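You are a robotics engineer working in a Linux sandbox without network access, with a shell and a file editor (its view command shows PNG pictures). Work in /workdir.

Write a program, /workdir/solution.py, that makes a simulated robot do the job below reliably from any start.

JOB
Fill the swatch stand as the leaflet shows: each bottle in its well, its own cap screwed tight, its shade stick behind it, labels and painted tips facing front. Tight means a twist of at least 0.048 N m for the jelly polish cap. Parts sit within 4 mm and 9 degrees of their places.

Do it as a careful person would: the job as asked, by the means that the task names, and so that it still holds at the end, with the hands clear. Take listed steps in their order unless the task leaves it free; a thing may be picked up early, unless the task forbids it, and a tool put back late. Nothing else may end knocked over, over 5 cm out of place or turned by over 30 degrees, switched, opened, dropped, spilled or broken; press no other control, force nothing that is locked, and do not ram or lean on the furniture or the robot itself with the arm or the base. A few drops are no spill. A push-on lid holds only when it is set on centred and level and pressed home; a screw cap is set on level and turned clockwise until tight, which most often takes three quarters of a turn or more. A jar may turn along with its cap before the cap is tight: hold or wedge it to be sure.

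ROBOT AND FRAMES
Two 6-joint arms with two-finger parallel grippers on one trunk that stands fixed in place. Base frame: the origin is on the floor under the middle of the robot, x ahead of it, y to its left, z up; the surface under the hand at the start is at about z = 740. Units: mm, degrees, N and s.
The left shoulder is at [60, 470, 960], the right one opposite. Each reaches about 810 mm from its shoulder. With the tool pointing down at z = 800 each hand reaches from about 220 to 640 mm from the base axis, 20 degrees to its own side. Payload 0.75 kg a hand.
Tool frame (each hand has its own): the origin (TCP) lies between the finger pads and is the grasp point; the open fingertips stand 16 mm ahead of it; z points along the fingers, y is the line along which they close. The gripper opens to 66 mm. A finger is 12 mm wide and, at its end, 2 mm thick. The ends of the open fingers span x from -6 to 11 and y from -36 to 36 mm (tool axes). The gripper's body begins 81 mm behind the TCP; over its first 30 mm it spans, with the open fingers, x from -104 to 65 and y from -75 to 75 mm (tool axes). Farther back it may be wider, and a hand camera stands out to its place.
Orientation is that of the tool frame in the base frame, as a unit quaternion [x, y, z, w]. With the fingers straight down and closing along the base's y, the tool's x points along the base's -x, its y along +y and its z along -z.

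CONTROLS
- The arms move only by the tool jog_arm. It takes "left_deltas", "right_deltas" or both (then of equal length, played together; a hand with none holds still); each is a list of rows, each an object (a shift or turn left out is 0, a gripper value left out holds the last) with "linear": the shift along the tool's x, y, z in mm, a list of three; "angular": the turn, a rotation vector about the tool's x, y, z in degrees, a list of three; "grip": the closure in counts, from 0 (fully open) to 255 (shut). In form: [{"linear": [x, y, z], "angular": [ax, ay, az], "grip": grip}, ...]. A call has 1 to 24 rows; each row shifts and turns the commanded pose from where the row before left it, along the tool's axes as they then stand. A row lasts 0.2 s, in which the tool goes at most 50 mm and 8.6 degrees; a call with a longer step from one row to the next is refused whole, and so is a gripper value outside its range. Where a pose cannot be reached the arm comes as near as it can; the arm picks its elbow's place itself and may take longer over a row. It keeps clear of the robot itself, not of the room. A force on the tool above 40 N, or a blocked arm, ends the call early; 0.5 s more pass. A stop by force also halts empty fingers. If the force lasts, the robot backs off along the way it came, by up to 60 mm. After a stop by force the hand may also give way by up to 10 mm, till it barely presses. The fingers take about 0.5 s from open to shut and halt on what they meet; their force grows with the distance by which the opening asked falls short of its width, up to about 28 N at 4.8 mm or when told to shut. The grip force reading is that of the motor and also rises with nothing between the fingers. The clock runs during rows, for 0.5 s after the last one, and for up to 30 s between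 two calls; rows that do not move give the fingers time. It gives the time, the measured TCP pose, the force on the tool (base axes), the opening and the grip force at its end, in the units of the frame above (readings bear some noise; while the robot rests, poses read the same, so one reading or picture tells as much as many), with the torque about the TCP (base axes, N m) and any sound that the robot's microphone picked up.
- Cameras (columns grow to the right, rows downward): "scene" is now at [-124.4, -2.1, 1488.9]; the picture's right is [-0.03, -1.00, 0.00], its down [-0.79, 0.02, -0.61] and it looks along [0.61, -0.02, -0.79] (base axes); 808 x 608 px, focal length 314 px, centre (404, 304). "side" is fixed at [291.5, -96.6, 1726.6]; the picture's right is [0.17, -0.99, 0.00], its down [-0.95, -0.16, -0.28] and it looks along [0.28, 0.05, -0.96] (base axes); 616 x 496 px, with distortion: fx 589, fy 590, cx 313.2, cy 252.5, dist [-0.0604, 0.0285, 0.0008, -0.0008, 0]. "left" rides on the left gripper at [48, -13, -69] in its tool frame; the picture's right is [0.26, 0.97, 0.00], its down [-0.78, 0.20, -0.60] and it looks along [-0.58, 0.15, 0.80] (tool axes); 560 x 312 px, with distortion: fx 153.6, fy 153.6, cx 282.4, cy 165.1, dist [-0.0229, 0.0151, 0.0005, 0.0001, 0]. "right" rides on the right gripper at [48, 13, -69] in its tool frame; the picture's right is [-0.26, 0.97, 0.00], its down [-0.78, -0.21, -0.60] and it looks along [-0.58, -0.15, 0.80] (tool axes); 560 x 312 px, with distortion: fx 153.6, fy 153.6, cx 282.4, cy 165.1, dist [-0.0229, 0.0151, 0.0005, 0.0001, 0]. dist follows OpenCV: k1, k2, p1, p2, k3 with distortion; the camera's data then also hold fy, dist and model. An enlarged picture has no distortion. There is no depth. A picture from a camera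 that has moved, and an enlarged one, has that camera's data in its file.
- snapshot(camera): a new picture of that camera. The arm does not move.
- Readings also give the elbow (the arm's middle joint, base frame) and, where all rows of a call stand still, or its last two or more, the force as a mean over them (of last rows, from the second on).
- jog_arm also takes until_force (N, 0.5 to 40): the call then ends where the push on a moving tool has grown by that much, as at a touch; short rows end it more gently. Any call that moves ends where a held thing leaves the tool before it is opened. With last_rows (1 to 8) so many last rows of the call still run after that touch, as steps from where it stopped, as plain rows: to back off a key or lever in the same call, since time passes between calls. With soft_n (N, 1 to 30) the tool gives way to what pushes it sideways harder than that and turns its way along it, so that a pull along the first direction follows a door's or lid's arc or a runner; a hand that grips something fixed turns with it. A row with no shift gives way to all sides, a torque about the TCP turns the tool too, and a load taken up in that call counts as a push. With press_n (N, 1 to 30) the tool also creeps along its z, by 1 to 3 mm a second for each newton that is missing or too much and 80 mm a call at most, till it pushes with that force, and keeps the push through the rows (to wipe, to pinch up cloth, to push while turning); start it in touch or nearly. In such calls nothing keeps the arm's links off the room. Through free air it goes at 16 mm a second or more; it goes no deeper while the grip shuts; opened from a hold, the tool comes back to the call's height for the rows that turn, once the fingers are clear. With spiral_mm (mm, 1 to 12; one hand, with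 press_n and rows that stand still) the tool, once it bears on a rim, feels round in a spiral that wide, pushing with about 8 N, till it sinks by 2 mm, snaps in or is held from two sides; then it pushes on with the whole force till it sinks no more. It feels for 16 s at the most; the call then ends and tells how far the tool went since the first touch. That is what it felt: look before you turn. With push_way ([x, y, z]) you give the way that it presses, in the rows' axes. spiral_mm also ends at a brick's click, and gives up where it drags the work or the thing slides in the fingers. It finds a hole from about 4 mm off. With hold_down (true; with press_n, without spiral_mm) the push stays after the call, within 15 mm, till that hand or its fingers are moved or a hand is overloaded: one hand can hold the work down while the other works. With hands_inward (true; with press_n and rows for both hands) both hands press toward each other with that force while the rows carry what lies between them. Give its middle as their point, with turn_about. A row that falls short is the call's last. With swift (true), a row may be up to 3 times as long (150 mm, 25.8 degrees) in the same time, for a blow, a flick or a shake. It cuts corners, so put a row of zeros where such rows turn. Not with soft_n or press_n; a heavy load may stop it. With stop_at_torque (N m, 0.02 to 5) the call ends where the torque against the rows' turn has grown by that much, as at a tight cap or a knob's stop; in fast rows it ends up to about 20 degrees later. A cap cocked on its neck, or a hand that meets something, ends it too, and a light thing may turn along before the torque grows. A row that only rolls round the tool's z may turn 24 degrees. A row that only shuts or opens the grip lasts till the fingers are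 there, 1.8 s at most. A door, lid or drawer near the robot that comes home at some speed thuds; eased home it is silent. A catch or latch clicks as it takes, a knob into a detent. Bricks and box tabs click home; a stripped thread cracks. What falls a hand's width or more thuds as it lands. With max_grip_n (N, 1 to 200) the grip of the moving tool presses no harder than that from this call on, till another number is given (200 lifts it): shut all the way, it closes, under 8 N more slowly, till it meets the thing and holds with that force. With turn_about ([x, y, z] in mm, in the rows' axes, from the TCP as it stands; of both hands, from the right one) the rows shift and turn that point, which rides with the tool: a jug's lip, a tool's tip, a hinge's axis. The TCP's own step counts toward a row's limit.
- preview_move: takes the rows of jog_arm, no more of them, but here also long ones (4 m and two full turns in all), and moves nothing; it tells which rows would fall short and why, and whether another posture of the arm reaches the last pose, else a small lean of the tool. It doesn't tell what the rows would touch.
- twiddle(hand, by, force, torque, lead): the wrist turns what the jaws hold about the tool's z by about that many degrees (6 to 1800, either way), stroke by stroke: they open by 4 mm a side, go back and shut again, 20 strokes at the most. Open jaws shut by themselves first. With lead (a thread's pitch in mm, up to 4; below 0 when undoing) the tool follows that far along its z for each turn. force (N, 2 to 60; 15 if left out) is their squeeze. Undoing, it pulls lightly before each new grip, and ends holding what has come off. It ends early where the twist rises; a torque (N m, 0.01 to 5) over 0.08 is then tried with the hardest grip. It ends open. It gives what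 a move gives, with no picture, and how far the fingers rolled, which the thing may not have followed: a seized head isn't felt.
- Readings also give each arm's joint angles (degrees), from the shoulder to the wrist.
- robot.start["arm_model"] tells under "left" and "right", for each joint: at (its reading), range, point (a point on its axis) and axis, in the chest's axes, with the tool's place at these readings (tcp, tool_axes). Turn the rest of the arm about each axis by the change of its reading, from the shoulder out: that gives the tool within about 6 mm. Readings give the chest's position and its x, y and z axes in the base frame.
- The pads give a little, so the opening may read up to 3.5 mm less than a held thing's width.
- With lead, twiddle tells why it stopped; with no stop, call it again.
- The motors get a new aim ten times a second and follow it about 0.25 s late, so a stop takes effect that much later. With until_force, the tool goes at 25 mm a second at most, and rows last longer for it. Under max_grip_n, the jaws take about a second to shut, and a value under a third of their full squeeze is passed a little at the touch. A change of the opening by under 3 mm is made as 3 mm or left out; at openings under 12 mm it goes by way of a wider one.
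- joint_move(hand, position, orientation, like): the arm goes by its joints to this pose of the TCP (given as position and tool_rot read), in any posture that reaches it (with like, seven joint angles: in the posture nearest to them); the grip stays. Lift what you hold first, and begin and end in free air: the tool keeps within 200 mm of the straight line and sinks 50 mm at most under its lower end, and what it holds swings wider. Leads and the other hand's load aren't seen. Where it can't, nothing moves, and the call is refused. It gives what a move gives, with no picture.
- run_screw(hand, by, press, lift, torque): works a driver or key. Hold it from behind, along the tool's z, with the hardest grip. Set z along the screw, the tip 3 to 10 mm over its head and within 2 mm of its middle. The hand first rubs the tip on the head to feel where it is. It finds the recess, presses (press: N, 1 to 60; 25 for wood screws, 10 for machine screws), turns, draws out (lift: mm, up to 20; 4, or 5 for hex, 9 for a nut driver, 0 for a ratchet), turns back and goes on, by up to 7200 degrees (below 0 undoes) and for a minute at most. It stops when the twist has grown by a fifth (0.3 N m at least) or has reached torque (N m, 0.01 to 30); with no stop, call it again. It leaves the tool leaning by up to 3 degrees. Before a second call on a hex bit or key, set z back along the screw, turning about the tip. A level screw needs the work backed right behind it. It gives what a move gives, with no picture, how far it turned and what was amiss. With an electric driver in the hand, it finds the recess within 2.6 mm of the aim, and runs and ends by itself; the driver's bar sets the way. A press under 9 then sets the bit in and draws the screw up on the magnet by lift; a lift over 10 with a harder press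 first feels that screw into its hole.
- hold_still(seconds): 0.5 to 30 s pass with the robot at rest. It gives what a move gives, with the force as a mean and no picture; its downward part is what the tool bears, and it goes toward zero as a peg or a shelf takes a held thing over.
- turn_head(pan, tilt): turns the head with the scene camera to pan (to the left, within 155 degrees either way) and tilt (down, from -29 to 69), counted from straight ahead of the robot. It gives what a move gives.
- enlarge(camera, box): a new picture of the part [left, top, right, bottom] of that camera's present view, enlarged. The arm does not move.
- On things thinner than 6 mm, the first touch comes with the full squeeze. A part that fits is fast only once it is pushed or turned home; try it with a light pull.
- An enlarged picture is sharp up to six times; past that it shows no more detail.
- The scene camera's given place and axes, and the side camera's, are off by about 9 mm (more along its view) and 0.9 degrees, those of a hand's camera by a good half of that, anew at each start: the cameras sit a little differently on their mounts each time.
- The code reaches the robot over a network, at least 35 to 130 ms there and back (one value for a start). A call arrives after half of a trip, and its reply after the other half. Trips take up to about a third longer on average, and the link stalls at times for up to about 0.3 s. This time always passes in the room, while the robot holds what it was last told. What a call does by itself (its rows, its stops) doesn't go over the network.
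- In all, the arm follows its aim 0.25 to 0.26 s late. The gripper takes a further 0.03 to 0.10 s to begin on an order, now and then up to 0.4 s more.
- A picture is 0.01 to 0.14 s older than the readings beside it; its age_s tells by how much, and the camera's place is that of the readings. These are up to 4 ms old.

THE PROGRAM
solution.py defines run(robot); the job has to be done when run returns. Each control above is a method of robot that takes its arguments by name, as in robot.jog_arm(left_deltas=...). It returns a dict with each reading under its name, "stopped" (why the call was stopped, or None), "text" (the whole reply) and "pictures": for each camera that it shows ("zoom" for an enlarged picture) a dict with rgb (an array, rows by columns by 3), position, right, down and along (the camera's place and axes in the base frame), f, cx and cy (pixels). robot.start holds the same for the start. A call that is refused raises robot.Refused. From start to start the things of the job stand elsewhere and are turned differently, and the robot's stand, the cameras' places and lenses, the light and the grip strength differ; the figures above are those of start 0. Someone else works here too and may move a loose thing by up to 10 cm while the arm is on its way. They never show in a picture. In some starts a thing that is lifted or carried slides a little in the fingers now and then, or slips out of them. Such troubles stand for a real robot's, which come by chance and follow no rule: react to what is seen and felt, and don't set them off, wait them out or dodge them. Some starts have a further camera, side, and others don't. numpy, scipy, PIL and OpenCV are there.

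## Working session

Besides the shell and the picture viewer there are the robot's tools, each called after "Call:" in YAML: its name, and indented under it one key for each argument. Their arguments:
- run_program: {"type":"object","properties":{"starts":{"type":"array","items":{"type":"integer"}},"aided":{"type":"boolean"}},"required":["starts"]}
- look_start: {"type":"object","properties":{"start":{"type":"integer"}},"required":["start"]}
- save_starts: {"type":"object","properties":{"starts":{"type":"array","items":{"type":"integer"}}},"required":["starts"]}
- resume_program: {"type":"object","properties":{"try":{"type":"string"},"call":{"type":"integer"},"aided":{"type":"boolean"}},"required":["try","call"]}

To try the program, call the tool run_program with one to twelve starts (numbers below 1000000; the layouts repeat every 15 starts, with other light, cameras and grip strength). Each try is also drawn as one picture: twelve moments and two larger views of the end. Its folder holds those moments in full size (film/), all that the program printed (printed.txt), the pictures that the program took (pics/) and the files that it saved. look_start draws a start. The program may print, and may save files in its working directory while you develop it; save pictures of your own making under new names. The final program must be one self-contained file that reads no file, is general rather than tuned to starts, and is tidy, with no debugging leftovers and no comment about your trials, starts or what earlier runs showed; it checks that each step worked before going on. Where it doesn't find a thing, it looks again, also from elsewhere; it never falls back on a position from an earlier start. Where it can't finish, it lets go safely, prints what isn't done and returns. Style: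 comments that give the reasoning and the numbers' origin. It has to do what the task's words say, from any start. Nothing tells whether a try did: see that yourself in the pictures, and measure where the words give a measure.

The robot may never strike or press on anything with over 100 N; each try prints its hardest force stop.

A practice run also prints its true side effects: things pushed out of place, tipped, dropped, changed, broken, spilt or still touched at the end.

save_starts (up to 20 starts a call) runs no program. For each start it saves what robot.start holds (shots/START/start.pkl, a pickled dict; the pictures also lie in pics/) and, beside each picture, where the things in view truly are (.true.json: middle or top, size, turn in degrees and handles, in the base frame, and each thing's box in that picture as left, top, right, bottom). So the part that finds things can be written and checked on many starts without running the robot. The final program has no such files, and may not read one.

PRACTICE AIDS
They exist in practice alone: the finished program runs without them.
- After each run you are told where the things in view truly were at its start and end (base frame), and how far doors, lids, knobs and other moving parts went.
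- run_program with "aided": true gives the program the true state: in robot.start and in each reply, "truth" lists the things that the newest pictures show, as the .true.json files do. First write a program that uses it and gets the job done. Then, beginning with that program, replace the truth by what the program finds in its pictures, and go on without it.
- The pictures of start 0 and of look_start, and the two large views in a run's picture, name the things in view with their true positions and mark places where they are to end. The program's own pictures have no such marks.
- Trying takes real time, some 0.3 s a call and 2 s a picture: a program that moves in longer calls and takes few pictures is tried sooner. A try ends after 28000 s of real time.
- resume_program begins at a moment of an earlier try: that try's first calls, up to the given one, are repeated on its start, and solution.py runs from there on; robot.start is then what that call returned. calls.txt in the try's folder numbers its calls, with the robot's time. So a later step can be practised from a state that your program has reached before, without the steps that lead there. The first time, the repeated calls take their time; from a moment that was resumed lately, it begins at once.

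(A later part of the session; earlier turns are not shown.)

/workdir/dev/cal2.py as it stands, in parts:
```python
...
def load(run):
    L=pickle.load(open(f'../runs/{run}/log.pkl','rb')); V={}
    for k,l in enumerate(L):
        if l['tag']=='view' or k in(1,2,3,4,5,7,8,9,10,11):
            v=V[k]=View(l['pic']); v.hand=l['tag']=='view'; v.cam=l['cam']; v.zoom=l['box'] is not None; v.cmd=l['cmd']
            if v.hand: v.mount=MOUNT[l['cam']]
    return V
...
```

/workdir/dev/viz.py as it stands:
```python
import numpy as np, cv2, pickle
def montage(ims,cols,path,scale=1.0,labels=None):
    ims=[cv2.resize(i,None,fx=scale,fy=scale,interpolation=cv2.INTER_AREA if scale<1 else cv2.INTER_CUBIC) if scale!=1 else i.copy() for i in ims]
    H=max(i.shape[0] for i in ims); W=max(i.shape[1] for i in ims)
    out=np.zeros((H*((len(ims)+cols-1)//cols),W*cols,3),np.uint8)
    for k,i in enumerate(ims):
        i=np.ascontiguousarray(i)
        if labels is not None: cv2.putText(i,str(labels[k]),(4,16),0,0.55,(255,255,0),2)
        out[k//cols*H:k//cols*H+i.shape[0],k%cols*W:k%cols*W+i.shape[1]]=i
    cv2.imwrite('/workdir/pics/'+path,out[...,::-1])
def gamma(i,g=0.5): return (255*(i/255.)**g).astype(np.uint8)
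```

```bash
cd /workdir; cat src/e_world.py; cat dev/devlib.py dev/prim.py dev/mk.sh
```

```text
# --------------------------------------------------------------------------------------
# What the robot knows of the table, and how it looks at it
# --------------------------------------------------------------------------------------
HERE = np.eye(4)


class Part:
    def __init__(self, kind, shade):
        self.kind, self.shade = kind, shade
        self.name = f'{kind} {NAMES[shade]}'
        self.solids = shape_of(kind, shade)
        self.middle = np.array([0, 0, {'bottle': 18, 'cap': 17, 'stick': 60}[kind]], float)
        self.place = None       # its pose in the kit's frame or, when held, in the tool's
        self.holder = None
        self.doubt = None       # of its pose, in its own axes and about its middle

    @property
    def pose(self):
        return self.holder.tool @ self.place if self.holder else self.place


def enlarge(robot, camera, whole, local_point, zoom):
    """An enlarged picture round a point given in the camera's frame."""
    size = np.array(whole['rgb'].shape[1::-1])
    middle = whole['f'] * local_point[:2] / max(local_point[2], 1) + (whole['cx'], whole['cy'])
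    corner = np.clip(middle - size / zoom / 2, 0, size - size / zoom)
    corners = [int(value) for value in (*corner, *(corner + size / zoom))]
    return robot.enlarge(camera=camera, box=corners)['pictures']['zoom']


class World:
    def __init__(self, robot):
        self.robot = robot
        self.arms = [Arm(robot, 'left'), Arm(robot, 'right')]
        self.parts = [Part(kind, shade) for kind in ('bottle', 'cap', 'stick') for shade in range(6)]
        self.head = None        # the scene camera's pose, as told and as it truly is

    def part(self, kind, shade):
        return next(part for part in self.parts if (part.kind, part.shade) == (kind, shade))

    def obstacles(self, *without):
        """(solid, pose) of the furniture and of the parts that are not in a hand."""
        return [(solid, HERE) for solid in FURNITURE] + [
            (solid, part.place) for part in self.parts for solid in part.solids
            if part.place is not None and not part.holder and part not in without]

    def hand_screens(self, view, *without):
        """(solid, pose) of the fingers and what they hold."""
        screens = []
        for arm in self.arms:
            own = arm is view.arm
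            tool = view.pose @ inverse(arm.mount) if own else arm.tool
            screens += finger_solids(tool, arm.opening, FINGER_ENDS, FINGER_ROOTS)
            screens += [] if own else [(solid, tool) for solid in PALM]
            if arm.load and arm.load not in without:
                screens += [(solid, tool @ arm.load.place) for solid in arm.load.solids]
        return screens

    def locate_camera(self, view, pivot, doubt):
        """The twist by which a view's camera is off, from the kit's edges; see align."""
        obstacles, guess = self.obstacles(), view.pose

        def sights_at(kit_motion):
            view.pose = inverse(kit_motion) @ guess
            marks = visible_marks(view, LANDMARKS, HERE, obstacles + self.hand_screens(view))
            view.pose = guess
            return [(view, moved(kit_motion, marks))]

        twist, doubt_after, share = align(sights_at, pivot, doubt)
        return twist_between(HERE, inverse(motion(twist, pivot)), pivot) if False else np.r_[-twist[:3], -turn(-twist[:3]) @ twist[3:]], doubt_after, share

    def hand_view(self, arm, point=None, zoom=1.0):
        """Look with a hand's camera, and learn from the kit's edges where the hand is."""
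        local = Z if point is None else apply(inverse(arm.tool @ arm.mount), point)
        picture = enlarge(self.robot, arm.hand, arm.camera, local, zoom)
        arm.joints = joints_of(arm.side, camera_pose(picture) @ inverse(arm.told_mount))
        view = View(picture, arm.tool @ arm.mount)
        view.arm, pivot = arm, arm.tool[:3, 3]
        twist, doubt, view.share = self.locate_camera(view, pivot, arm.hand_doubt(pivot))
        view.twist = twist
        if view.share > 0.4:
            arm.learn(twist, pivot, doubt)
            view.pose = arm.tool @ arm.mount
        return view

    def scene_view(self, point, zoom, doubt=spread(0.05, 0.3)):
        local = apply(inverse(self.head), point)
        view = View(enlarge(self.robot, 'scene', self.robot.start['pictures']['scene'], local, zoom), self.head)
        view.arm = None
        twist, _, view.share = self.locate_camera(view, point, doubt)
        view.twist = twist
        if view.share > 0.4:
            view.pose = motion(twist, point) @ view.pose
        return view

    def calibrate_camera(self, arm):
        """Find the camera's true place on the hand from the fingers' outlines at two openings.
        The hand must be over the bare table."""
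        shots, told = [], []
        for width in (66, 40, 20):
            arm.open_to(width)
            picture = enlarge(self.robot, arm.hand, arm.camera, apply(inverse(arm.mount), 5 * Z), 2.2)
            told.append(twist_between(arm.told_mount, inverse(arm.reading) @ camera_pose(picture)))
            shots.append((View(picture, arm.mount), arm.opening))
        arm.told_mount = motion(np.mean(told, 0), arm.told_mount[:3, 3]) @ arm.told_mount

        def sights_at(error):
            sights = []
            for view, opening in shots:
                marks = np.concatenate([visible_marks(view, [solid], frame, [])
                                        for solid, frame in finger_solids(error, opening, FINGER_ENDS)])
                sights.append((view, marks[apply(inverse(error), marks[:, 0])[:, 2] > -19]))
            return sights

        pivot = arm.mount[:3, 3]
        twist, _, share = align(sights_at, pivot, spread(1.0, (4, 4, 8), arm.mount[:3, :3]))
        if share > 0.7:
            arm.mount = inverse(motion(twist, pivot)) @ arm.mount
        return share, twist

    def fit(self, part, views, guess, doubt):
        """Refine a guess of a part's pose in the kit's frame, with doubt in the part's axes.
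        Gives the pose, the doubt that is left and the share of the outline that was found."""
        pivot, axes = apply(guess, part.middle), np.kron(np.eye(2), guess[:3, :3])
        screens = [self.obstacles(part) + self.hand_screens(view, part) for view in views]

        def sights_at(error):
            return [(view, visible_marks(view, part.solids, error @ guess, screen, part.kind != 'stick'))
                    for view, screen in zip(views, screens)]

        twist, doubt, share = align(sights_at, pivot, axes @ doubt @ axes.T)
        return motion(twist, pivot) @ guess, axes.T @ doubt @ axes, share


# ---------------- development aids ----------------
import pickle,time,traceback
np.set_printoptions(precision=1,suppress=True,linewidth=200)
LOG=open('out.txt','w'); NPIC=[0]; T0=time.time()
def P(*a): print(*[('%.2f'%x if isinstance(x,float) else x) for x in a],file=LOG,flush=True)
def draw(im,view,pts,col):
    for u in view.project(pts)[0]:
        if np.all(abs(u)<5000): cv2.circle(im,tuple(np.round(u*16).astype(int)),8,col,-1,cv2.LINE_AA,4)
def save(w,view,tag,parts=(),kit=True):
    im=(255*(view.image/255)**.7).astype(np.uint8)
    if kit: draw(im,view,visible_marks(view,LANDMARKS,HERE,w.obstacles()+w.hand_screens(view))[:,0],(255,255,0))
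    for p in parts:
        T=p.pose if not(p.holder and p.holder is view.arm) else view.pose@inverse(p.holder.mount)@p.place
        draw(im,view,visible_marks(view,p.solids,T,w.obstacles(p)+w.hand_screens(view,p),p.kind!='stick')[:,0],(255,0,0) if p.shade==5 else (0,255,0))
    if view.arm: im=np.ascontiguousarray(im[::-1,::-1])
    cv2.putText(im,f'{NPIC[0]} {tag}',(4,16),0,.5,(255,0,0),2)
    cv2.imwrite(f'v{NPIC[0]:03d}.jpg',im[...,::-1],[cv2.IMWRITE_JPEG_QUALITY,93])
    pickle.dump(dict(rgb=view.image.astype(np.uint8),f=view.focal,c=view.centre,pose=view.pose,arm=view.arm and view.arm.hand,tag=tag,parts={p.name:p.pose for p in w.parts if p.place is not None},tools=[(a.tool,a.opening,a.mount) for a in w.arms]),open(f'v{NPIC[0]:03d}.pkl','wb'))
    NPIC[0]+=1; return NPIC[0]-1
def tw(T): return np.r_[T[:3,3],turn_of(T)]
NOMINAL={'bottle':[(523,187),(473,142),(523,232),(473,232),(523,142),(473,187)],'cap':[(473,-328),(523,-283),(473,-238),(523,-328),(473,-283),(523,-238)],'stick':[(616,-243),(616,190),(616,-329),(616,233),(616,147),(616,-286)]}
def park(arm): arm.swing(joints_of(arm.side,hand_pose([300,arm.side*400,1000])))
def setup(robot,origin=(533.5,-48,772),hands=(0,1)):
    w=World(robot)
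    for p in w.parts:
        x,y=NOMINAL[p.kind][p.shade]; p.place=pose(turn(-2.3*Y*(p.kind=='stick')),[x-533.5+2.2*(p.kind=='stick'),y+48,{'bottle':MAT_Z,'cap':RACK_Z,'stick':-22}[p.kind]])
    for a in w.arms: a.base=shift(-np.array(origin)); park(a)
    robot.turn_head(pan=-3,tilt=48)
    w.head=w.arms[0].base@camera_pose(robot.snapshot(camera='scene')['pictures']['scene'])
    v=w.scene_view(np.zeros(3),2.8,repivot(w.head[:3,3],np.zeros(3))@spread(.7,8)@repivot(w.head[:3,3],np.zeros(3)).T); w.head=v.pose; P('scene',v.share,v.twist); save(w,v,'scene',w.parts)
    for k in hands:
        a=w.arms[k]; s=a.side
        a.swing(joints_of(s,hand_pose([300,s*250,870],0,-15))); P(a.hand,'mount',*w.calibrate_camera(a)); a.open_to(66)
        for x,y,z,yaw,tilt in ((-70,s*150,130,0,10),(-40,s*90,100,0,35),(-60,s*130,90,-s*35,25),(-30,s*220,100,s*10,20)):
            a.swing(a.joints_for(hand_pose([x,y,z],yaw,tilt))); v=w.hand_view(a); P(' view',save(w,v,'cal'),v.share,v.twist,'bias',a.bias,'local',a.local)
        park(a)
    return w
class Proxy:
    """counts calls, keeps the last truth"""
    def __init__(s,robot,calls=0): s._r=robot; s.calls=calls; s.start=robot.start; s.Refused=robot.Refused; s.truth=None; s.clock=0; s.pics=0
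    def __getattr__(s,k):
        def f(**kw):
            r=getattr(s._r,k)(**kw); s.calls+=1; s.pics+=k in('enlarge','snapshot')
            if r.get('truth') and k in('enlarge','snapshot'): s.truth=r['truth']
            s.clock=r.get('clock',s.clock)
            if r.get('stopped') or any('sound' in str(x) for x in r): P('   !!',s.calls,k,r.get('stopped'),{x:r[x] for x in r if 'sound' in x})
            new=set(r)-KEYS
            if new and KEYS: P('   new keys',{x:str(r[x])[:150] for x in new})
            KEYS.update(r)
            return r
        return f
KEYS=set()
def things(t):
    if isinstance(t,dict): t=t.get('things',None) or [x for v in t.values() if isinstance(v,(list,dict)) for x in things(v)]
    return t or []
def truth_near(robot,name,xy):
    c=[t for t in things(robot.truth) if name in t['name']]
    if not c: return None
    t=min(c,key=lambda t:np.hypot(t['centre'][0]-xy[0],t['centre'][1]-xy[1])); return {k:v for k,v in t.items() if k not in('name','size','box')}
def checkpoint(w,tag=''):
    d=dict(calls=w.robot.calls,head=w.head,scene=w.robot.start['pictures']['scene'],arms=[{k:v for k,v in a.__dict__.items() if k not in('robot','load','reply')} for a in w.arms],
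        parts=[{k:(v.hand if k=='holder' and v else v) for k,v in p.__dict__.items() if k not in('solids',)} for p in w.parts],rest={k:v for k,v in w.__dict__.items() if k not in('robot','arms','parts','head')})
    try: pickle.dump(d,open(f'ck{w.robot.calls}.pkl','wb'))
    except Exception as e: P('no checkpoint',e)
    P('CHECKPOINT',w.robot.calls,tag,'clock %.0f real %.0f pics %d'%(w.robot.clock,time.time()-T0,w.robot.pics))
def restore(robot,path):
    d=pickle.load(open(path,'rb')); robot.start['pictures']={'scene':d['scene'],**{a['hand']:a['camera'] for a in d['arms']}}
    robot=Proxy(robot,d['calls']); w=World(robot); w.head=d['head']; w.__dict__.update(d['rest'])
    for a,x in zip(w.arms,d['arms']): a.__dict__.update(x)
    for p,x in zip(w.parts,d['parts']):
        p.__dict__.update(x)
        if p.holder: p.holder=w.arms[p.holder=='right']; p.holder.load=p
    return w

def grasp_of(point,yaw,tilt,depth=0): return hand_pose(point,yaw,tilt)@shift([-4.7,0,depth-16])
def back(T,up,rear=0): return shift(up*Z)@T@shift(-rear*Z)
def see_part(w,a,p,doubt,tag,zoom=1.5):
    v=w.hand_view(a,apply(p.pose,p.middle*(.3 if p.holder else 1)),zoom); g=p.pose
    T,d,s=w.fit(p,[v],g,doubt); e=twist_between(g,T,p.middle)
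    p.place=inverse(a.tool)@T if p.holder else T
    P('  see',save(w,v,tag,[p]),tag,'kit %.2f'%v.share,v.twist,'| part %.2f'%s,e,'sd',np.sqrt(np.diag(d)),'at',tw(p.pose)); return v
def pick(w,a,p,G,width,force=200,up=25,rear=0,lift=45,rest=spread((.5,.5,3),(2,2,.4))):
    P('PICK',p.name,a.hand,'reserve',a.reserve(p.pose@G)); a.open_to(width+14)
    a.swing(a.joints_for(back(p.pose@G,70,rear)),a.joints_for(back(p.pose@G,up,rear)))
    see_part(w,a,p,rest,'pre'); a.settle(back(p.pose@G,up,rear),tolerance=1); a.line(p.pose@G); a.settle(p.pose@G)
    see_part(w,a,p,rest/4,'at'); a.settle(p.pose@G); P('  err',twist_between(p.pose@G,a.tool))
    a.shut(force); P('  shut',a.opening,a.reply[a.hand+'_grip_force'],twist_between(p.pose@G,a.tool))
    p.place=inverse(a.tool)@p.pose; p.holder=a; a.load=p
    see_part(w,a,p,spread((1.5,3,1.5),(1.5,1,1.5)),'shut')
    a.line(back(a.tool,lift),4); see_part(w,a,p,spread((1.5,3,1.5),(1.5,1,1.5)),'lifted')
HELD=spread((.5,1,.5),.6)
def hover(w,a,p,goal,h,foot=np.zeros(3)):
    for k in range(3):
        a.settle(back(goal,h)@inverse(p.place),apply(p.place,foot),.5); see_part(w,a,p,HELD,'hover')
        if np.linalg.norm(twist_between(goal,p.pose,foot)[3:5])<.6: break
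def push(w,a,p,goal,depths,foot=np.zeros(3)):
    for d in depths:
        a.line(back(goal,-d)@inverse(p.place),2,free=False); P('  push',d,twist_between(goal,p.pose,foot),a.reply[a.hand+'_force'])
def release(w,a,p,width):
    T=p.pose; a.open_to(width+12); p.place=T; p.holder=None; a.load=None
#!/bin/bash
cd /workdir; cat src/[a-y]_*.py dev/devlib.py $(for f in "$@"; do echo dev/$f; done) > solution.py; python -c "compile(open('/workdir/solution.py').read(),'s','exec')"
```

View /workdir/start0/pics/000_scene.png

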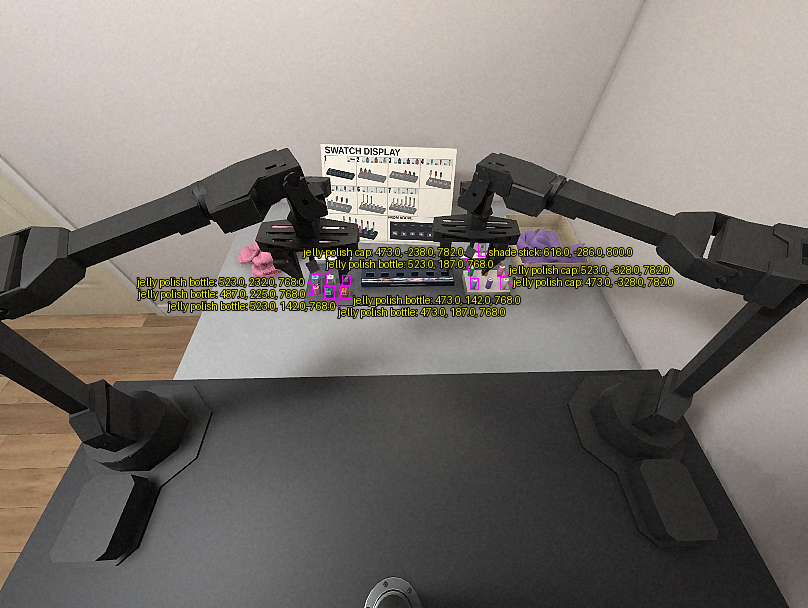

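```bash
cd /workdir; cat dev/e8.py; echo ------; cat dev/e9.py; echo -----; cat dev/lib.py dev/mon.py; cat runs/012_start2/out.txt | cut -c1-230 | tail -60; head -5 runs/012_start2/calls.txt; tail -3 runs/012_start2/calls.txt; ls runs/012_start2 runs/011_start2/*.pkl | head -80
```

```text
def run(robot):
    w=setup(robot); a=w.arms[0]
    try:
      for i,tilt,force in ((0,25,200),(1,35,12),(2,50,200)):
        p=w.part('bottle',i); pick(w,a,p,grasp_of([1,0,21],0,tilt),22,force)
        goal=shift(WELLS[i]); a.swing(a.joints_for(back(goal,30)@inverse(p.place))); see_part(w,a,p,HELD,'over')
        for k in range(4):
            hover(w,a,p,goal,3); push(w,a,p,goal,(2,5))
            see_part(w,a,p,HELD,'in')
            if p.pose[2,3]<-2.5: break
        push(w,a,p,goal,(12,)); release(w,a,p,22); p.place=shift(WELLS[i]-22*Z); a.line(back(a.tool,25))
        see_part(w,a,p,spread(1.5,(.7,.7,3)),'left'); a.line(back(a.tool,40),10)
    except Exception: P(traceback.format_exc())
    park(a); P('time',time.time()-T0)
------
def run(robot):
    import os; P(os.getcwd(),os.path.exists('/workdir/runs'))
    robot.start['pictures']={c:robot.snapshot(camera=c)['pictures'][c] for c in ('scene','left','right')}
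    robot=Proxy(robot,175)
    w=setup(robot,hands=(1,)); a=w.arms[1]
    for i in range(3): w.part('bottle',i).place=shift(WELLS[i]-13*Z)
    try:
        i=2; tilt=30; p=w.part('cap',i); b=w.part('bottle',i)
        pick(w,a,p,grasp_of([0,0,20],20,tilt,2),17,12,lift=40)
        goal=pose(turn(55*Z),WELLS[i]+27*Z); brush=-24*Z
        a.swing(a.joints_for(back(goal,40)@inverse(p.place))); v=see_part(w,a,p,HELD,'over')
        T,d,s=w.fit(b,[v],b.place,spread(1,(.5,.5,.3))); P('bottle',s,tw(T)); goal[:2,3]=apply(T,40*Z)[:2]
        hover(w,a,p,goal,28,brush); checkpoint(w,'brush above')
        push(w,a,p,goal,(-15,)); hover(w,a,p,goal,4); push(w,a,p,goal,(1,4,7,10,14)); see_part(w,a,p,HELD,'on'); P(truth_near(robot,'cap',(533,-25))); checkpoint(w,'on')
        G=p.place.copy()
        for k in range(9):
            start=pose(turn(55*Z),[*goal[:2,3],p.pose[2,3]])
            path=[a.joints_for(shift(-3*u*Z)@start@pose(turn(-70*u*Z))@inverse(G)) for u in eased(12)]
            a.follow(path,free=False); P('stroke',k,tw(p.pose),a.reply['right_wrist_torque'],a.reply['right_force'],a.opening)
            see_part(w,a,p,HELD,'turned'); T=p.pose; a.open_to(27); p.place=T; p.holder=None; a.load=None
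            start=pose(turn(55*Z),[*goal[:2,3],T[2,3]])
            a.follow([a.joints_for(start@pose(turn(-70*(1-u)*Z))@inverse(G)) for u in eased(10)])
            p.place=start; see_part(w,a,p,spread((1,1,.1),1),'free'); P(truth_near(robot,'cap',(533,-25)))
            start[2,3]=p.place[2,3]; a.settle(start@inverse(G),tolerance=.8); a.shut(8); p.holder=a; a.load=p; p.place=G.copy()
        release(w,a,p,17); a.line(back(a.tool,40))
    except Exception: P(traceback.format_exc())
    park(a); save(w,w.scene_view(WELLS[2],6),'end',kit=False); P('time',time.time()-T0)
-----
import glob,pickle,sys,time
for _f in sorted(glob.glob('/workdir/src/[a-y]_*.py')): exec(compile(open(_f).read(),_f,'exec'))
from viz import *
np.set_printoptions(precision=2,suppress=True,linewidth=200)
def draw(im,view,marks,col=(0,255,0),sc=1):
    for u in view.project(marks[:,0] if marks.ndim==3 else marks)[0]:
        if np.all(abs(u)<5000): cv2.circle(im,tuple(np.round(((u+.5)*sc-.5)*16).astype(int)),10,col,-1,cv2.LINE_AA,4)
    return im
def rgb(v,g=.7): return gamma(v.image,g)
import sys,glob,cv2
from viz import *
d=sorted(glob.glob('/workdir/runs/'+sys.argv[1]+'*'))[-1]; ids=[]
for a in sys.argv[2].split(','):
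    ids+=list(range(int(a.split('-')[0]),int(a.split('-')[1])+1)) if '-' in a else [int(a)]
ims=[cv2.imread(f'{d}/v{i:03d}.jpg') for i in ids]; ims=[i[...,::-1] for i in ims if i is not None]
H=min(i.shape[0] for i in ims); ims=[cv2.resize(i,None,fx=H/i.shape[0],fy=H/i.shape[0],interpolation=cv2.INTER_AREA) for i in ims]
montage(ims,int(sys.argv[3]) if len(sys.argv)>3 else 3,'a.png',float(sys.argv[4]) if len(sys.argv)>4 else 1)
  see 6 at kit 0.88 [ 0.1  0.1  0.  -0.4 -0.2 -0. ] | part 0.28 [ 0.   0.   0.   0.3  0.1 -0. ] sd [0.2 0.2 1.5 0.3 0.2 0.2] at [ -60.1 -190.3    5.7    0.    -0.     0.1]
  err [-0.1  0.3  0.2 -0.1 -0.2  0.1]
  shut 15.70 10.20 [0.1 0.1 0.1 0.5 0.8 0.5]
  see 7 shut kit 0.94 [ 0.1  0.  -0.  -0.1 -0.1  0.2] | part 0.34 [-0.2 -0.5 -0.1  0.1  0.5  0. ] sd [0.8 2.8 1.5 1.1 0.3 1.5] at [ -60.3 -189.8    5.4    0.    -0.4    0.1]
  see 8 lifted kit 0.92 [ 0.  -0.1 -0.   0.   0.5 -0.3] | part 0.45 [ 1.  -0.6  0.   0.5  0.4  0.7] sd [0.5 2.  1.5 0.8 0.2 0.5] at [ -60.6 -189.7   41.     0.7   -0.6    0.1]
  see 9 over kit 0.86 [ 0.7  1.3  0.1 -1.3  1.5 -1.1] | part 0.32 [-0.   0.2  0.   0.  -0.1 -0.1] sd [0.3 0.8 0.5 0.4 0.2 0.3] at [-1.1 25.3 60.4  0.9  1.5 55.6]
bottle 0.26 [  0.8  22.9 -12.9   0.1   0.7   0. ]
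  see 10 hover kit 0.85 [ 0.2  0.3  0.   0.   0.  -0.2] | part 0.33 [-0.1 -0.1  0.   0.  -0.1  0.1] sd [0.4 0.9 0.5 0.4 0.1 0.4] at [ 1.8 21.3 51.6 -0.2  0.7 55. ]
  see 11 hover kit 0.84 [ 0.2  0.2  0.  -0.1 -0.  -0.2] | part 0.38 [-0.1 -0.   0.  -0.  -0.1  0.1] sd [0.4 0.8 0.5 0.4 0.1 0.3] at [ 1.3 22.7 53.6  0.2  0.8 53.8]
CHECKPOINT 226 brush above clock 307 real 287 pics 16
  push -15 [-0.1  0.2 -0.  -2.5 -0.3  9.6] [-4.8, -4.2, -0.6]
  see 12 hover kit 0.85 [ 0.1  0.3 -0.  -0.3  0.8 -0. ] | part 0.29 [-0.1 -0.   0.  -0.1 -0.1 -0. ] sd [0.4 1.  0.5 0.4 0.2 0.4] at [ 2.1 23.8 31.4 -0.2 -0.2 55.1]
  see 13 hover kit 0.87 [ 0.1  0.1 -0.   0.2  0.5 -0.3] | part 0.33 [-0.  -0.   0.  -0.  -0.1  0.1] sd [0.4 0.9 0.5 0.4 0.2 0.4] at [ 3.  23.5 31.3  0.2 -0.1 54.7]
  see 14 hover kit 0.85 [ 0.1  0.1 -0.  -0.1  0.3 -0. ] | part 0.33 [-0.  -0.1  0.  -0.1 -0.1  0.1] sd [0.4 0.9 0.5 0.4 0.2 0.4] at [ 2.5 22.6 29.3  0.4 -0.1 54.9]
  push 1 [-0.4 -0.2  0.1 -0.6 -0.8 -0.6] [-2.3, -2.3, 1.7]
  push 4 [-0.3  0.2  0.2 -1.3 -0.8 -4.6] [-5.3, -3.3, 1.2]
  push 7 [-0.1  0.1  0.1 -0.4 -0.3 -4.5] [-2.7, -0.5, 3.0]
  push 10 [ 0.3  0.1 -0.2 -0.2  0.7 -4.8] [-2.0, -2.2, 5.1]
  push 14 [ 0.5 -0.3  0.   1.1  2.4 -4.8] [-0.9, -1.3, 8.7]
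  see 15 on kit 0.84 [ 0.1  0.1 -0.  -0.1 -0.2  0.1] | part 0.29 [-0.   0.1  0.  -0.2  0.   0.1] sd [0.4 1.  0.5 0.5 0.2 0.5] at [ 3.  25.2 21.8  0.6 -0.5 55. ]
{'centre': [535.0, -24.0, 798.0], 'yaw': -35.0, 'tilt': 2, 'foot_top_z': [768.0, 828.0]}
CHECKPOINT 254 on clock 341 real 350 pics 20
stroke 0 [  0.6  24.2  22.5  -0.2  -0.7 -14.4] [0.11, 0.01, 0.05] [-5.7, -5.2, 3.1] 15.70
  see 16 turned kit 0.81 [-0.7 -0.5  0.1  1.2 -0.5 -0.8] | part 0.36 [ 0.   0.   0.  -0.1 -0.2 -0. ] sd [0.4 1.  0.5 0.5 0.1 0.6] at [  1.9  23.   21.1  -0.8  -1.3 -14.3]
  see 17 free kit 0.81 [ 0.8  0.8 -0.1 -0.5  1.2 -0.5] | part 0.42 [-0.1  0.3  0.  -0.   0.1  1.1] sd [0.5 1.  0.1 0.6 0.2 0.4] at [ 1.1 22.9 22.2  0.1  0.3 55. ]
{'centre': [534.0, -25.0, 797.0], 'yaw': -102.0, 'tilt': 0, 'foot_top_z': [768.0, 827.0]}
stroke 1 [  0.6  23.9  20.6  -0.3  -0.6 -14.3] [0.04, -0.04, 0.05] [-4.9, -5.9, 2.6] 15.90
  see 18 turned kit 0.82 [-0.6 -0.5  0.1  1.1 -0.8 -0.5] | part 0.28 [ 0.1  0.1  0.  -0.  -0.   0.1] sd [0.5 1.  0.5 0.5 0.2 0.5] at [  1.6  23.   19.6  -0.7  -1.2 -14.1]
  see 19 free kit 0.82 [ 0.8  0.7 -0.1 -0.4  1.1 -0.5] | part 0.34 [ 0.1  0.3  0.  -0.2  0.2  0.2] sd [0.6 1.  0.1 0.7 0.2 0.6] at [ 1.  23.  19.8  0.3  0.2 55. ]
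{'centre': [534.0, -25.0, 797.0], 'yaw': -169.0, 'tilt': 0, 'foot_top_z': [767.0, 826.0]}
stroke 2 [  0.6  23.6  14.9  -0.2  -0.7 -14.6] [0.12, 0.02, 0.01] [-3.6, -3.6, 0.5] 16.20
  see 20 turned kit 0.81 [-0.6 -0.4  0.2  0.7 -0.4 -0.5] | part 0.23 [ 0.   0.   0.  -0.1 -0.3 -0. ] sd [0.5 1.  0.5 0.6 0.2 0.5] at [  1.1  22.6  13.9  -0.6  -1.1 -14.3]
  see 21 free kit 0.84 [ 0.8  0.7 -0.1 -0.6  0.7 -0.5] | part 0.44 [ 0.   0.2 -0.  -0.1  0.   0.5] sd [0.6 1.  0.1 0.7 0.2 0.7] at [ 1.1 22.8 14.4  0.1  0.2 55. ]
{'centre': [534.0, -25.0, 796.0], 'yaw': 135.0, 'tilt': 0, 'foot_top_z': [767.0, 826.0]}
stroke 3 [  0.5  23.4  12.5  -0.2  -0.7 -14.2] [0.12, 0.01, 0.07] [-5.3, -5.4, 0.8] 16.50
  see 22 turned kit 0.84 [-0.5 -0.4  0.2  0.5 -0.5 -0.3] | part 0.21 [ 0.  -0.   0.  -0.1 -0.3 -0. ] sd [0.5 1.  0.5 0.6 0.2 0.6] at [  1.   22.3  11.6  -0.6  -1.1 -14. ]
  see 23 free kit 0.83 [ 0.7  0.6 -0.2 -0.5  0.7 -0.5] | part 0.41 [-0.   0.1 -0.  -0.   0.2  0.5] sd [0.7 1.  0.1 0.8 0.2 0.7] at [ 1.1 22.9 12.   0.   0.1 55. ]
{'centre': [534.0, -25.0, 796.0], 'yaw': 64.0, 'tilt': 0, 'foot_top_z': [766.0, 825.0]}
stroke 4 [  0.9  24.    9.1  -0.4  -0.5 -14.6] [0.1, 0.0, 0.04] [-4.8, -5.7, 0.4] 15.90
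  see 24 turned kit 0.83 [-0.5 -0.2  0.2  0.1 -0.6 -0.3] | part 0.16 [ 0.   0.   0.   0.  -0.2  0.1] sd [0.5 1.  0.5 0.6 0.3 0.5] at [  1.   22.9   8.6  -0.7  -0.7 -14.4]
  see 25 free kit 0.78 [ 0.7  0.6 -0.2 -0.4  0.8 -0.5] | part 0.45 [-0.1  0.1 -0.   0.   0.3  0.6] sd [0.8 1.  0.1 0.7 0.2 0.6] at [ 1.2 23.   9.2 -0.   0.1 55. ]
{'centre': [534.0, -25.0, 796.0], 'yaw': 6.0, 'tilt': 0, 'foot_top_z': [766.0, 825.0]}
stroke 5 [  0.8  23.7   7.7  -0.1  -0.6 -14.6] [0.11, 0.01, 0.06] [-5.1, -5.4, 0.3] 16.80
  see 26 turned kit 0.83 [-0.6 -0.1  0.2  0.3 -0.4 -0.1] | part 0.10 [ 0.  -0.   0.  -0.1 -0.2 -0. ] sd [0.5 1.  0.5 0.6 0.3 0.5] at [  0.7  22.9   7.1  -0.6  -0.8 -14.4]
  see 27 free kit 0.80 [ 0.7  0.5 -0.2 -0.6  0.7 -0.4] | part 0.42 [-0.   0.1 -0.  -0.   0.3  0.6] sd [0.8 1.  0.1 0.8 0.2 0.7] at [ 1.2 23.   7.7  0.   0.1 55. ]
{'centre': [534.0, -25.0, 795.0], 'yaw': -57.0, 'tilt': 0, 'foot_top_z': [766.0, 825.0]}
stroke 6 [ -0.1  23.5   4.8  -0.1  -0.5 -14.2] [0.15, -0.05, 0.04] [-4.2, -4.6, 0.4] 15.70
  see 28 turned kit 0.83 [-0.6 -0.   0.1  0.4 -0.1  0.1] | part 0.17 [ 0.   0.   0.   0.  -0.1  0.1] sd [0.5 1.  0.5 0.6 0.3 0.6] at [  0.1  22.9   4.2  -0.7  -0.6 -14. ]
  see 29 free kit 0.70 [ 0.7  0.4 -0.2 -0.5  0.4 -0.6] | part 0.29 [-0.   0.1 -0.  -0.2  0.3  0.6] sd [0.8 1.  0.1 0.8 0.3 0.7] at [ 1.  23.1  4.8  0.   0.1 55. ]
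{'centre': [534.0, -25.0, 795.0], 'yaw': -128.0, 'tilt': 0, 'foot_top_z': [765.0, 824.0]}
stroke 7 [  1.4  24.7   4.3  -0.4  -0.8 -14.7] [-0.13, 0.14, -0.04] [-1.6, 1.0, 5.9] 16.20
  see 30 turned kit 0.82 [-0.6 -0.1  0.2  0.1 -0.4  0.1] | part 0.22 [ 0.   0.   0.   0.  -0.2  0.1] sd [0.5 1.  0.5 0.6 0.3 0.5] at [  1.4  23.9   4.   -0.9  -0.9 -14.5]
  see 31 free kit 0.72 [ 0.7  0.4 -0.2 -0.5  0.3 -0.6] | part 0.33 [ 0.1  0.4 -0.  -0.   0.5  0.5] sd [0.8 1.  0.1 0.8 0.3 0.8] at [ 1.1 23.3  4.5  0.2  0.3 55. ]
{'centre': [534.0, -25.0, 794.0], 'yaw': 180.0, 'tilt': 0, 'foot_top_z': [765.0, 824.0]}
stroke 8 [  0.1  23.7   3.9  -0.5  -0.5 -14.3] [0.11, 0.0, 0.13] [-5.0, -6.7, 2.8] 15.70
  see 32 turned kit 0.84 [-0.5 -0.1  0.2  0.1 -0.1 -0.1] | part 0.12 [ 0.  0. -0.  0. -0.  0.] sd [0.5 1.  0.5 0.6 0.3 0.5] at [  0.1  23.3   3.7  -1.   -0.6 -14.1]
  see 33 free kit 0.72 [ 0.7  0.4 -0.2 -0.5  0.5 -0.2] | part 0.29 [-0.   0.1 -0.  -0.3  0.2  0.4] sd [0.8 1.  0.1 0.8 0.3 0.9] at [ 0.9 23.   4.   0.1  0.1 55. ]
{'centre': [534.0, -25.0, 794.0], 'yaw': 143.0, 'tilt': 0, 'foot_top_z': [765.0, 824.0]}
   new keys {'5.96 times; it has an f, cx and cy of its own': ''}
time 544.33
1 3.9 s jog_arm
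2 8.1 s jog_arm
3 9.3 s turn_head
4 9.4 s snapshot
5 9.5 s enlarge
327 466.2 s jog_arm
328 467.2 s jog_arm
329 467.3 s enlarge
runs/011_start2/v000.pkl
runs/011_start2/v001.pkl
runs/011_start2/v002.pkl
runs/011_start2/v003.pkl
runs/011_start2/v004.pkl
runs/011_start2/v005.pkl
runs/011_start2/v006.pkl
runs/011_start2/v007.pkl
runs/011_start2/v008.pkl
runs/011_start2/v009.pkl
runs/011_start2/v010.pkl
runs/011_start2/v011.pkl
runs/011_start2/v012.pkl
runs/011_start2/v013.pkl
runs/011_start2/v014.pkl
runs/011_start2/v015.pkl
runs/011_start2/v016.pkl
runs/011_start2/v017.pkl
runs/011_start2/v018.pkl
runs/011_start2/v019.pkl
runs/011_start2/v020.pkl
runs/011_start2/v021.pkl
runs/011_start2/v022.pkl
runs/011_start2/v023.pkl
runs/011_start2/v024.pkl
runs/011_start2/v025.pkl
runs/011_start2/v026.pkl
runs/011_start2/v027.pkl
runs/011_start2/v028.pkl
runs/011_start2/v029.pkl
runs/011_start2/v030.pkl
runs/011_start2/v031.pkl
runs/011_start2/v032.pkl
runs/011_start2/v033.pkl
runs/011_start2/v034.pkl
runs/011_start2/v035.pkl
runs/011_start2/v036.pkl
runs/011_start2/v037.pkl

runs/012_start2:
calls.txt
ck226.pkl
ck254.pkl
film
film.png
out.txt
pics
printed.txt
solution.py
v000.jpg
v000.pkl
v001.jpg
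v001.pkl
v002.jpg
v002.pkl
v003.jpg
v003.pkl
v004.jpg
v004.pkl
v005.jpg
v005.pkl
v006.jpg
v006.pkl
v007.jpg
v007.pkl
v008.jpg
v008.pkl
v009.jpg
v009.pkl
v010.jpg
v010.pkl
v011.jpg
v011.pkl
v012.jpg
v012.pkl
v013.jpg
v013.pkl
v014.jpg
v014.pkl
v015.jpg
```

```bash
cd /workdir; ls shots/0 shots/0/pics; cat shots/0/pics/000_scene.true.json | python -c "
import json,sys
d=json.load(sys.stdin)
t=d if isinstance(d,list) else d.get('things',d)
for x in t: print(x)
" | cut -c1-260; ls pics
```

```text
shots/0:
pics
start.pkl

shots/0/pics:
000_left.json
000_left.png
000_left.true.json
000_right.json
000_right.png
000_right.true.json
000_scene.json
000_scene.png
000_scene.true.json
000_side.json
000_side.png
000_side.true.json
{'name': 'jelly polish bottle', 'centre': [523.0, 187.0, 768.0], 'size': [22.0, 16.0, 40.0], 'yaw': -90.0, 'tilt': 0, 'foot_top_z': [748.0, 788.0], 'box': [326, 273, 335, 285]}
{'name': 'shade stick', 'centre': [616.0, -243.0, 800.0], 'size': [11.0, 3.0, 100.0], 'yaw': -90.0, 'tilt': 2, 'foot_top_z': [750.0, 850.0]}
{'name': 'jelly polish bottle', 'centre': [473.0, 142.0, 768.0], 'size': [22.0, 16.0, 40.0], 'yaw': -90.0, 'tilt': 0, 'foot_top_z': [748.0, 788.0], 'box': [340, 286, 349, 298]}
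{'name': 'shade stick', 'centre': [616.0, 190.0, 800.0], 'size': [11.0, 3.0, 100.0], 'yaw': -90.0, 'tilt': 2, 'foot_top_z': [750.0, 850.0]}
{'name': 'jelly polish bottle', 'centre': [523.0, 232.0, 768.0], 'size': [22.0, 16.0, 40.0], 'yaw': -90.0, 'tilt': 0, 'foot_top_z': [748.0, 788.0], 'box': [311, 274, 321, 285]}
{'name': 'shade stick', 'centre': [616.0, -329.0, 800.0], 'size': [11.0, 3.0, 100.0], 'yaw': -90.0, 'tilt': 2, 'foot_top_z': [750.0, 850.0]}
{'name': 'jelly polish bottle', 'centre': [487.0, 225.0, 768.0], 'size': [22.0, 16.0, 40.0], 'yaw': -157.0, 'tilt': 0, 'foot_top_z': [748.0, 788.0], 'box': [312, 283, 321, 295]}
{'name': 'shade stick', 'centre': [616.0, 233.0, 800.0], 'size': [11.0, 3.0, 100.0], 'yaw': -90.0, 'tilt': 2, 'foot_top_z': [750.0, 850.0]}
{'name': 'jelly polish bottle', 'centre': [523.0, 142.0, 768.0], 'size': [22.0, 16.0, 40.0], 'yaw': -90.0, 'tilt': 0, 'foot_top_z': [748.0, 788.0], 'box': [342, 275, 350, 285]}
{'name': 'shade stick', 'centre': [616.0, 147.0, 800.0], 'size': [11.0, 3.0, 100.0], 'yaw': -90.0, 'tilt': 2, 'foot_top_z': [750.0, 850.0]}
{'name': 'jelly polish bottle', 'centre': [473.0, 187.0, 768.0], 'size': [22.0, 16.0, 40.0], 'yaw': -90.0, 'tilt': 0, 'foot_top_z': [748.0, 788.0], 'box': [324, 286, 334, 298]}
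{'name': 'shade stick', 'centre': [616.0, -286.0, 800.0], 'size': [11.0, 3.0, 100.0], 'yaw': -90.0, 'tilt': 2, 'foot_top_z': [750.0, 850.0], 'box': [478, 243, 485, 256]}
{'name': 'jelly polish cap', 'centre': [473.0, -328.0, 782.0], 'size': [17.0, 17.0, 59.0], 'yaw': -90.0, 'tilt': 0, 'foot_top_z': [753.0, 812.0], 'box': [500, 277, 509, 289]}
{'name': 'jelly polish cap', 'centre': [523.0, -283.0, 782.0], 'size': [17.0, 17.0, 59.0], 'yaw': -90.0, 'tilt': 0, 'foot_top_z': [753.0, 812.0]}
{'name': 'jelly polish cap', 'centre': [473.0, -238.0, 782.0], 'size': [17.0, 17.0, 59.0], 'yaw': -90.0, 'tilt': 0, 'foot_top_z': [753.0, 812.0], 'box': [470, 278, 478, 289]}
{'name': 'jelly polish cap', 'centre': [523.0, -328.0, 782.0], 'size': [17.0, 17.0, 59.0], 'yaw': -90.0, 'tilt': 0, 'foot_top_z': [753.0, 812.0], 'box': [497, 265, 505, 276]}
a.png
b.png
m1.png
m2.png
m_005_start17.png
m_005_start2.png
sides.png
sides2.png
```

```bash
cd /workdir; ls runs/008_start8 runs/008_start8/pics runs/008_start3/pics runs/002_start1/pics runs/003_start0/pics| head -120; cat dev/viz.py; cd dev; python mon.py 012 16,17,22,23,32,33 3
```

```text
runs/002_start1/pics:
000_left.json
000_left.png
000_right.json
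000_right.png
000_scene.json
000_scene.png
000_side.json
000_side.png

runs/003_start0/pics:
000_left.json
000_left.png
000_right.json
000_right.png
000_scene.json
000_scene.png
000_side.json
000_side.png
004_scene.json
004_scene.png
005_zoom.json
005_zoom.png
006_zoom.json
006_zoom.png
007_zoom.json
007_zoom.png
008_zoom.json
008_zoom.png
009_zoom.json
009_zoom.png
010_zoom.json
010_zoom.png
011_zoom.json
011_zoom.png
012_zoom.json
012_zoom.png
013_zoom.json
013_zoom.png
014_zoom.json
014_zoom.png
015_zoom.json
015_zoom.png
016_zoom.json
016_zoom.png
017_zoom.json
017_zoom.png

runs/008_start3/pics:
000_left.json
000_left.png
000_right.json
000_right.png
000_scene.json
000_scene.png
000_side.json
000_side.png
005_zoom.json
005_zoom.png
007_zoom.json
007_zoom.png
009_zoom.json
009_zoom.png
012_zoom.json
012_zoom.png
018_zoom.json
018_zoom.png
020_zoom.json
020_zoom.png
023_zoom.json
023_zoom.png
025_zoom.json
025_zoom.png

runs/008_start8:
calls.txt
film
film.png
fing.pkl
pics
printed.txt
solution.py

runs/008_start8/pics:
000_left.json
000_left.png
000_right.json
000_right.png
000_scene.json
000_scene.png
000_side.json
000_side.png
005_zoom.json
005_zoom.png
007_zoom.json
007_zoom.png
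009_zoom.json
009_zoom.png
012_zoom.json
012_zoom.png
018_zoom.json
018_zoom.png
020_zoom.json
020_zoom.png
023_zoom.json
023_zoom.png
025_zoom.json
025_zoom.png
import numpy as np, cv2, pickle
def montage(ims,cols,path,scale=1.0,labels=None):
    ims=[cv2.resize(i,None,fx=scale,fy=scale,interpolation=cv2.INTER_AREA if scale<1 else cv2.INTER_CUBIC) if scale!=1 else i.copy() for i in ims]
    H=max(i.shape[0] for i in ims); W=max(i.shape[1] for i in ims)
    out=np.zeros((H*((len(ims)+cols-1)//cols),W*cols,3),np.uint8)
    for k,i in enumerate(ims):
        i=np.ascontiguousarray(i)
        if labels is not None: cv2.putText(i,str(labels[k]),(4,16),0,0.55,(255,255,0),2)
        out[k//cols*H:k//cols*H+i.shape[0],k%cols*W:k%cols*W+i.shape[1]]=i
    cv2.imwrite('/workdir/pics/'+path,out[...,::-1])
def gamma(i,g=0.5): return (255*(i/255.)**g).astype(np.uint8)
```

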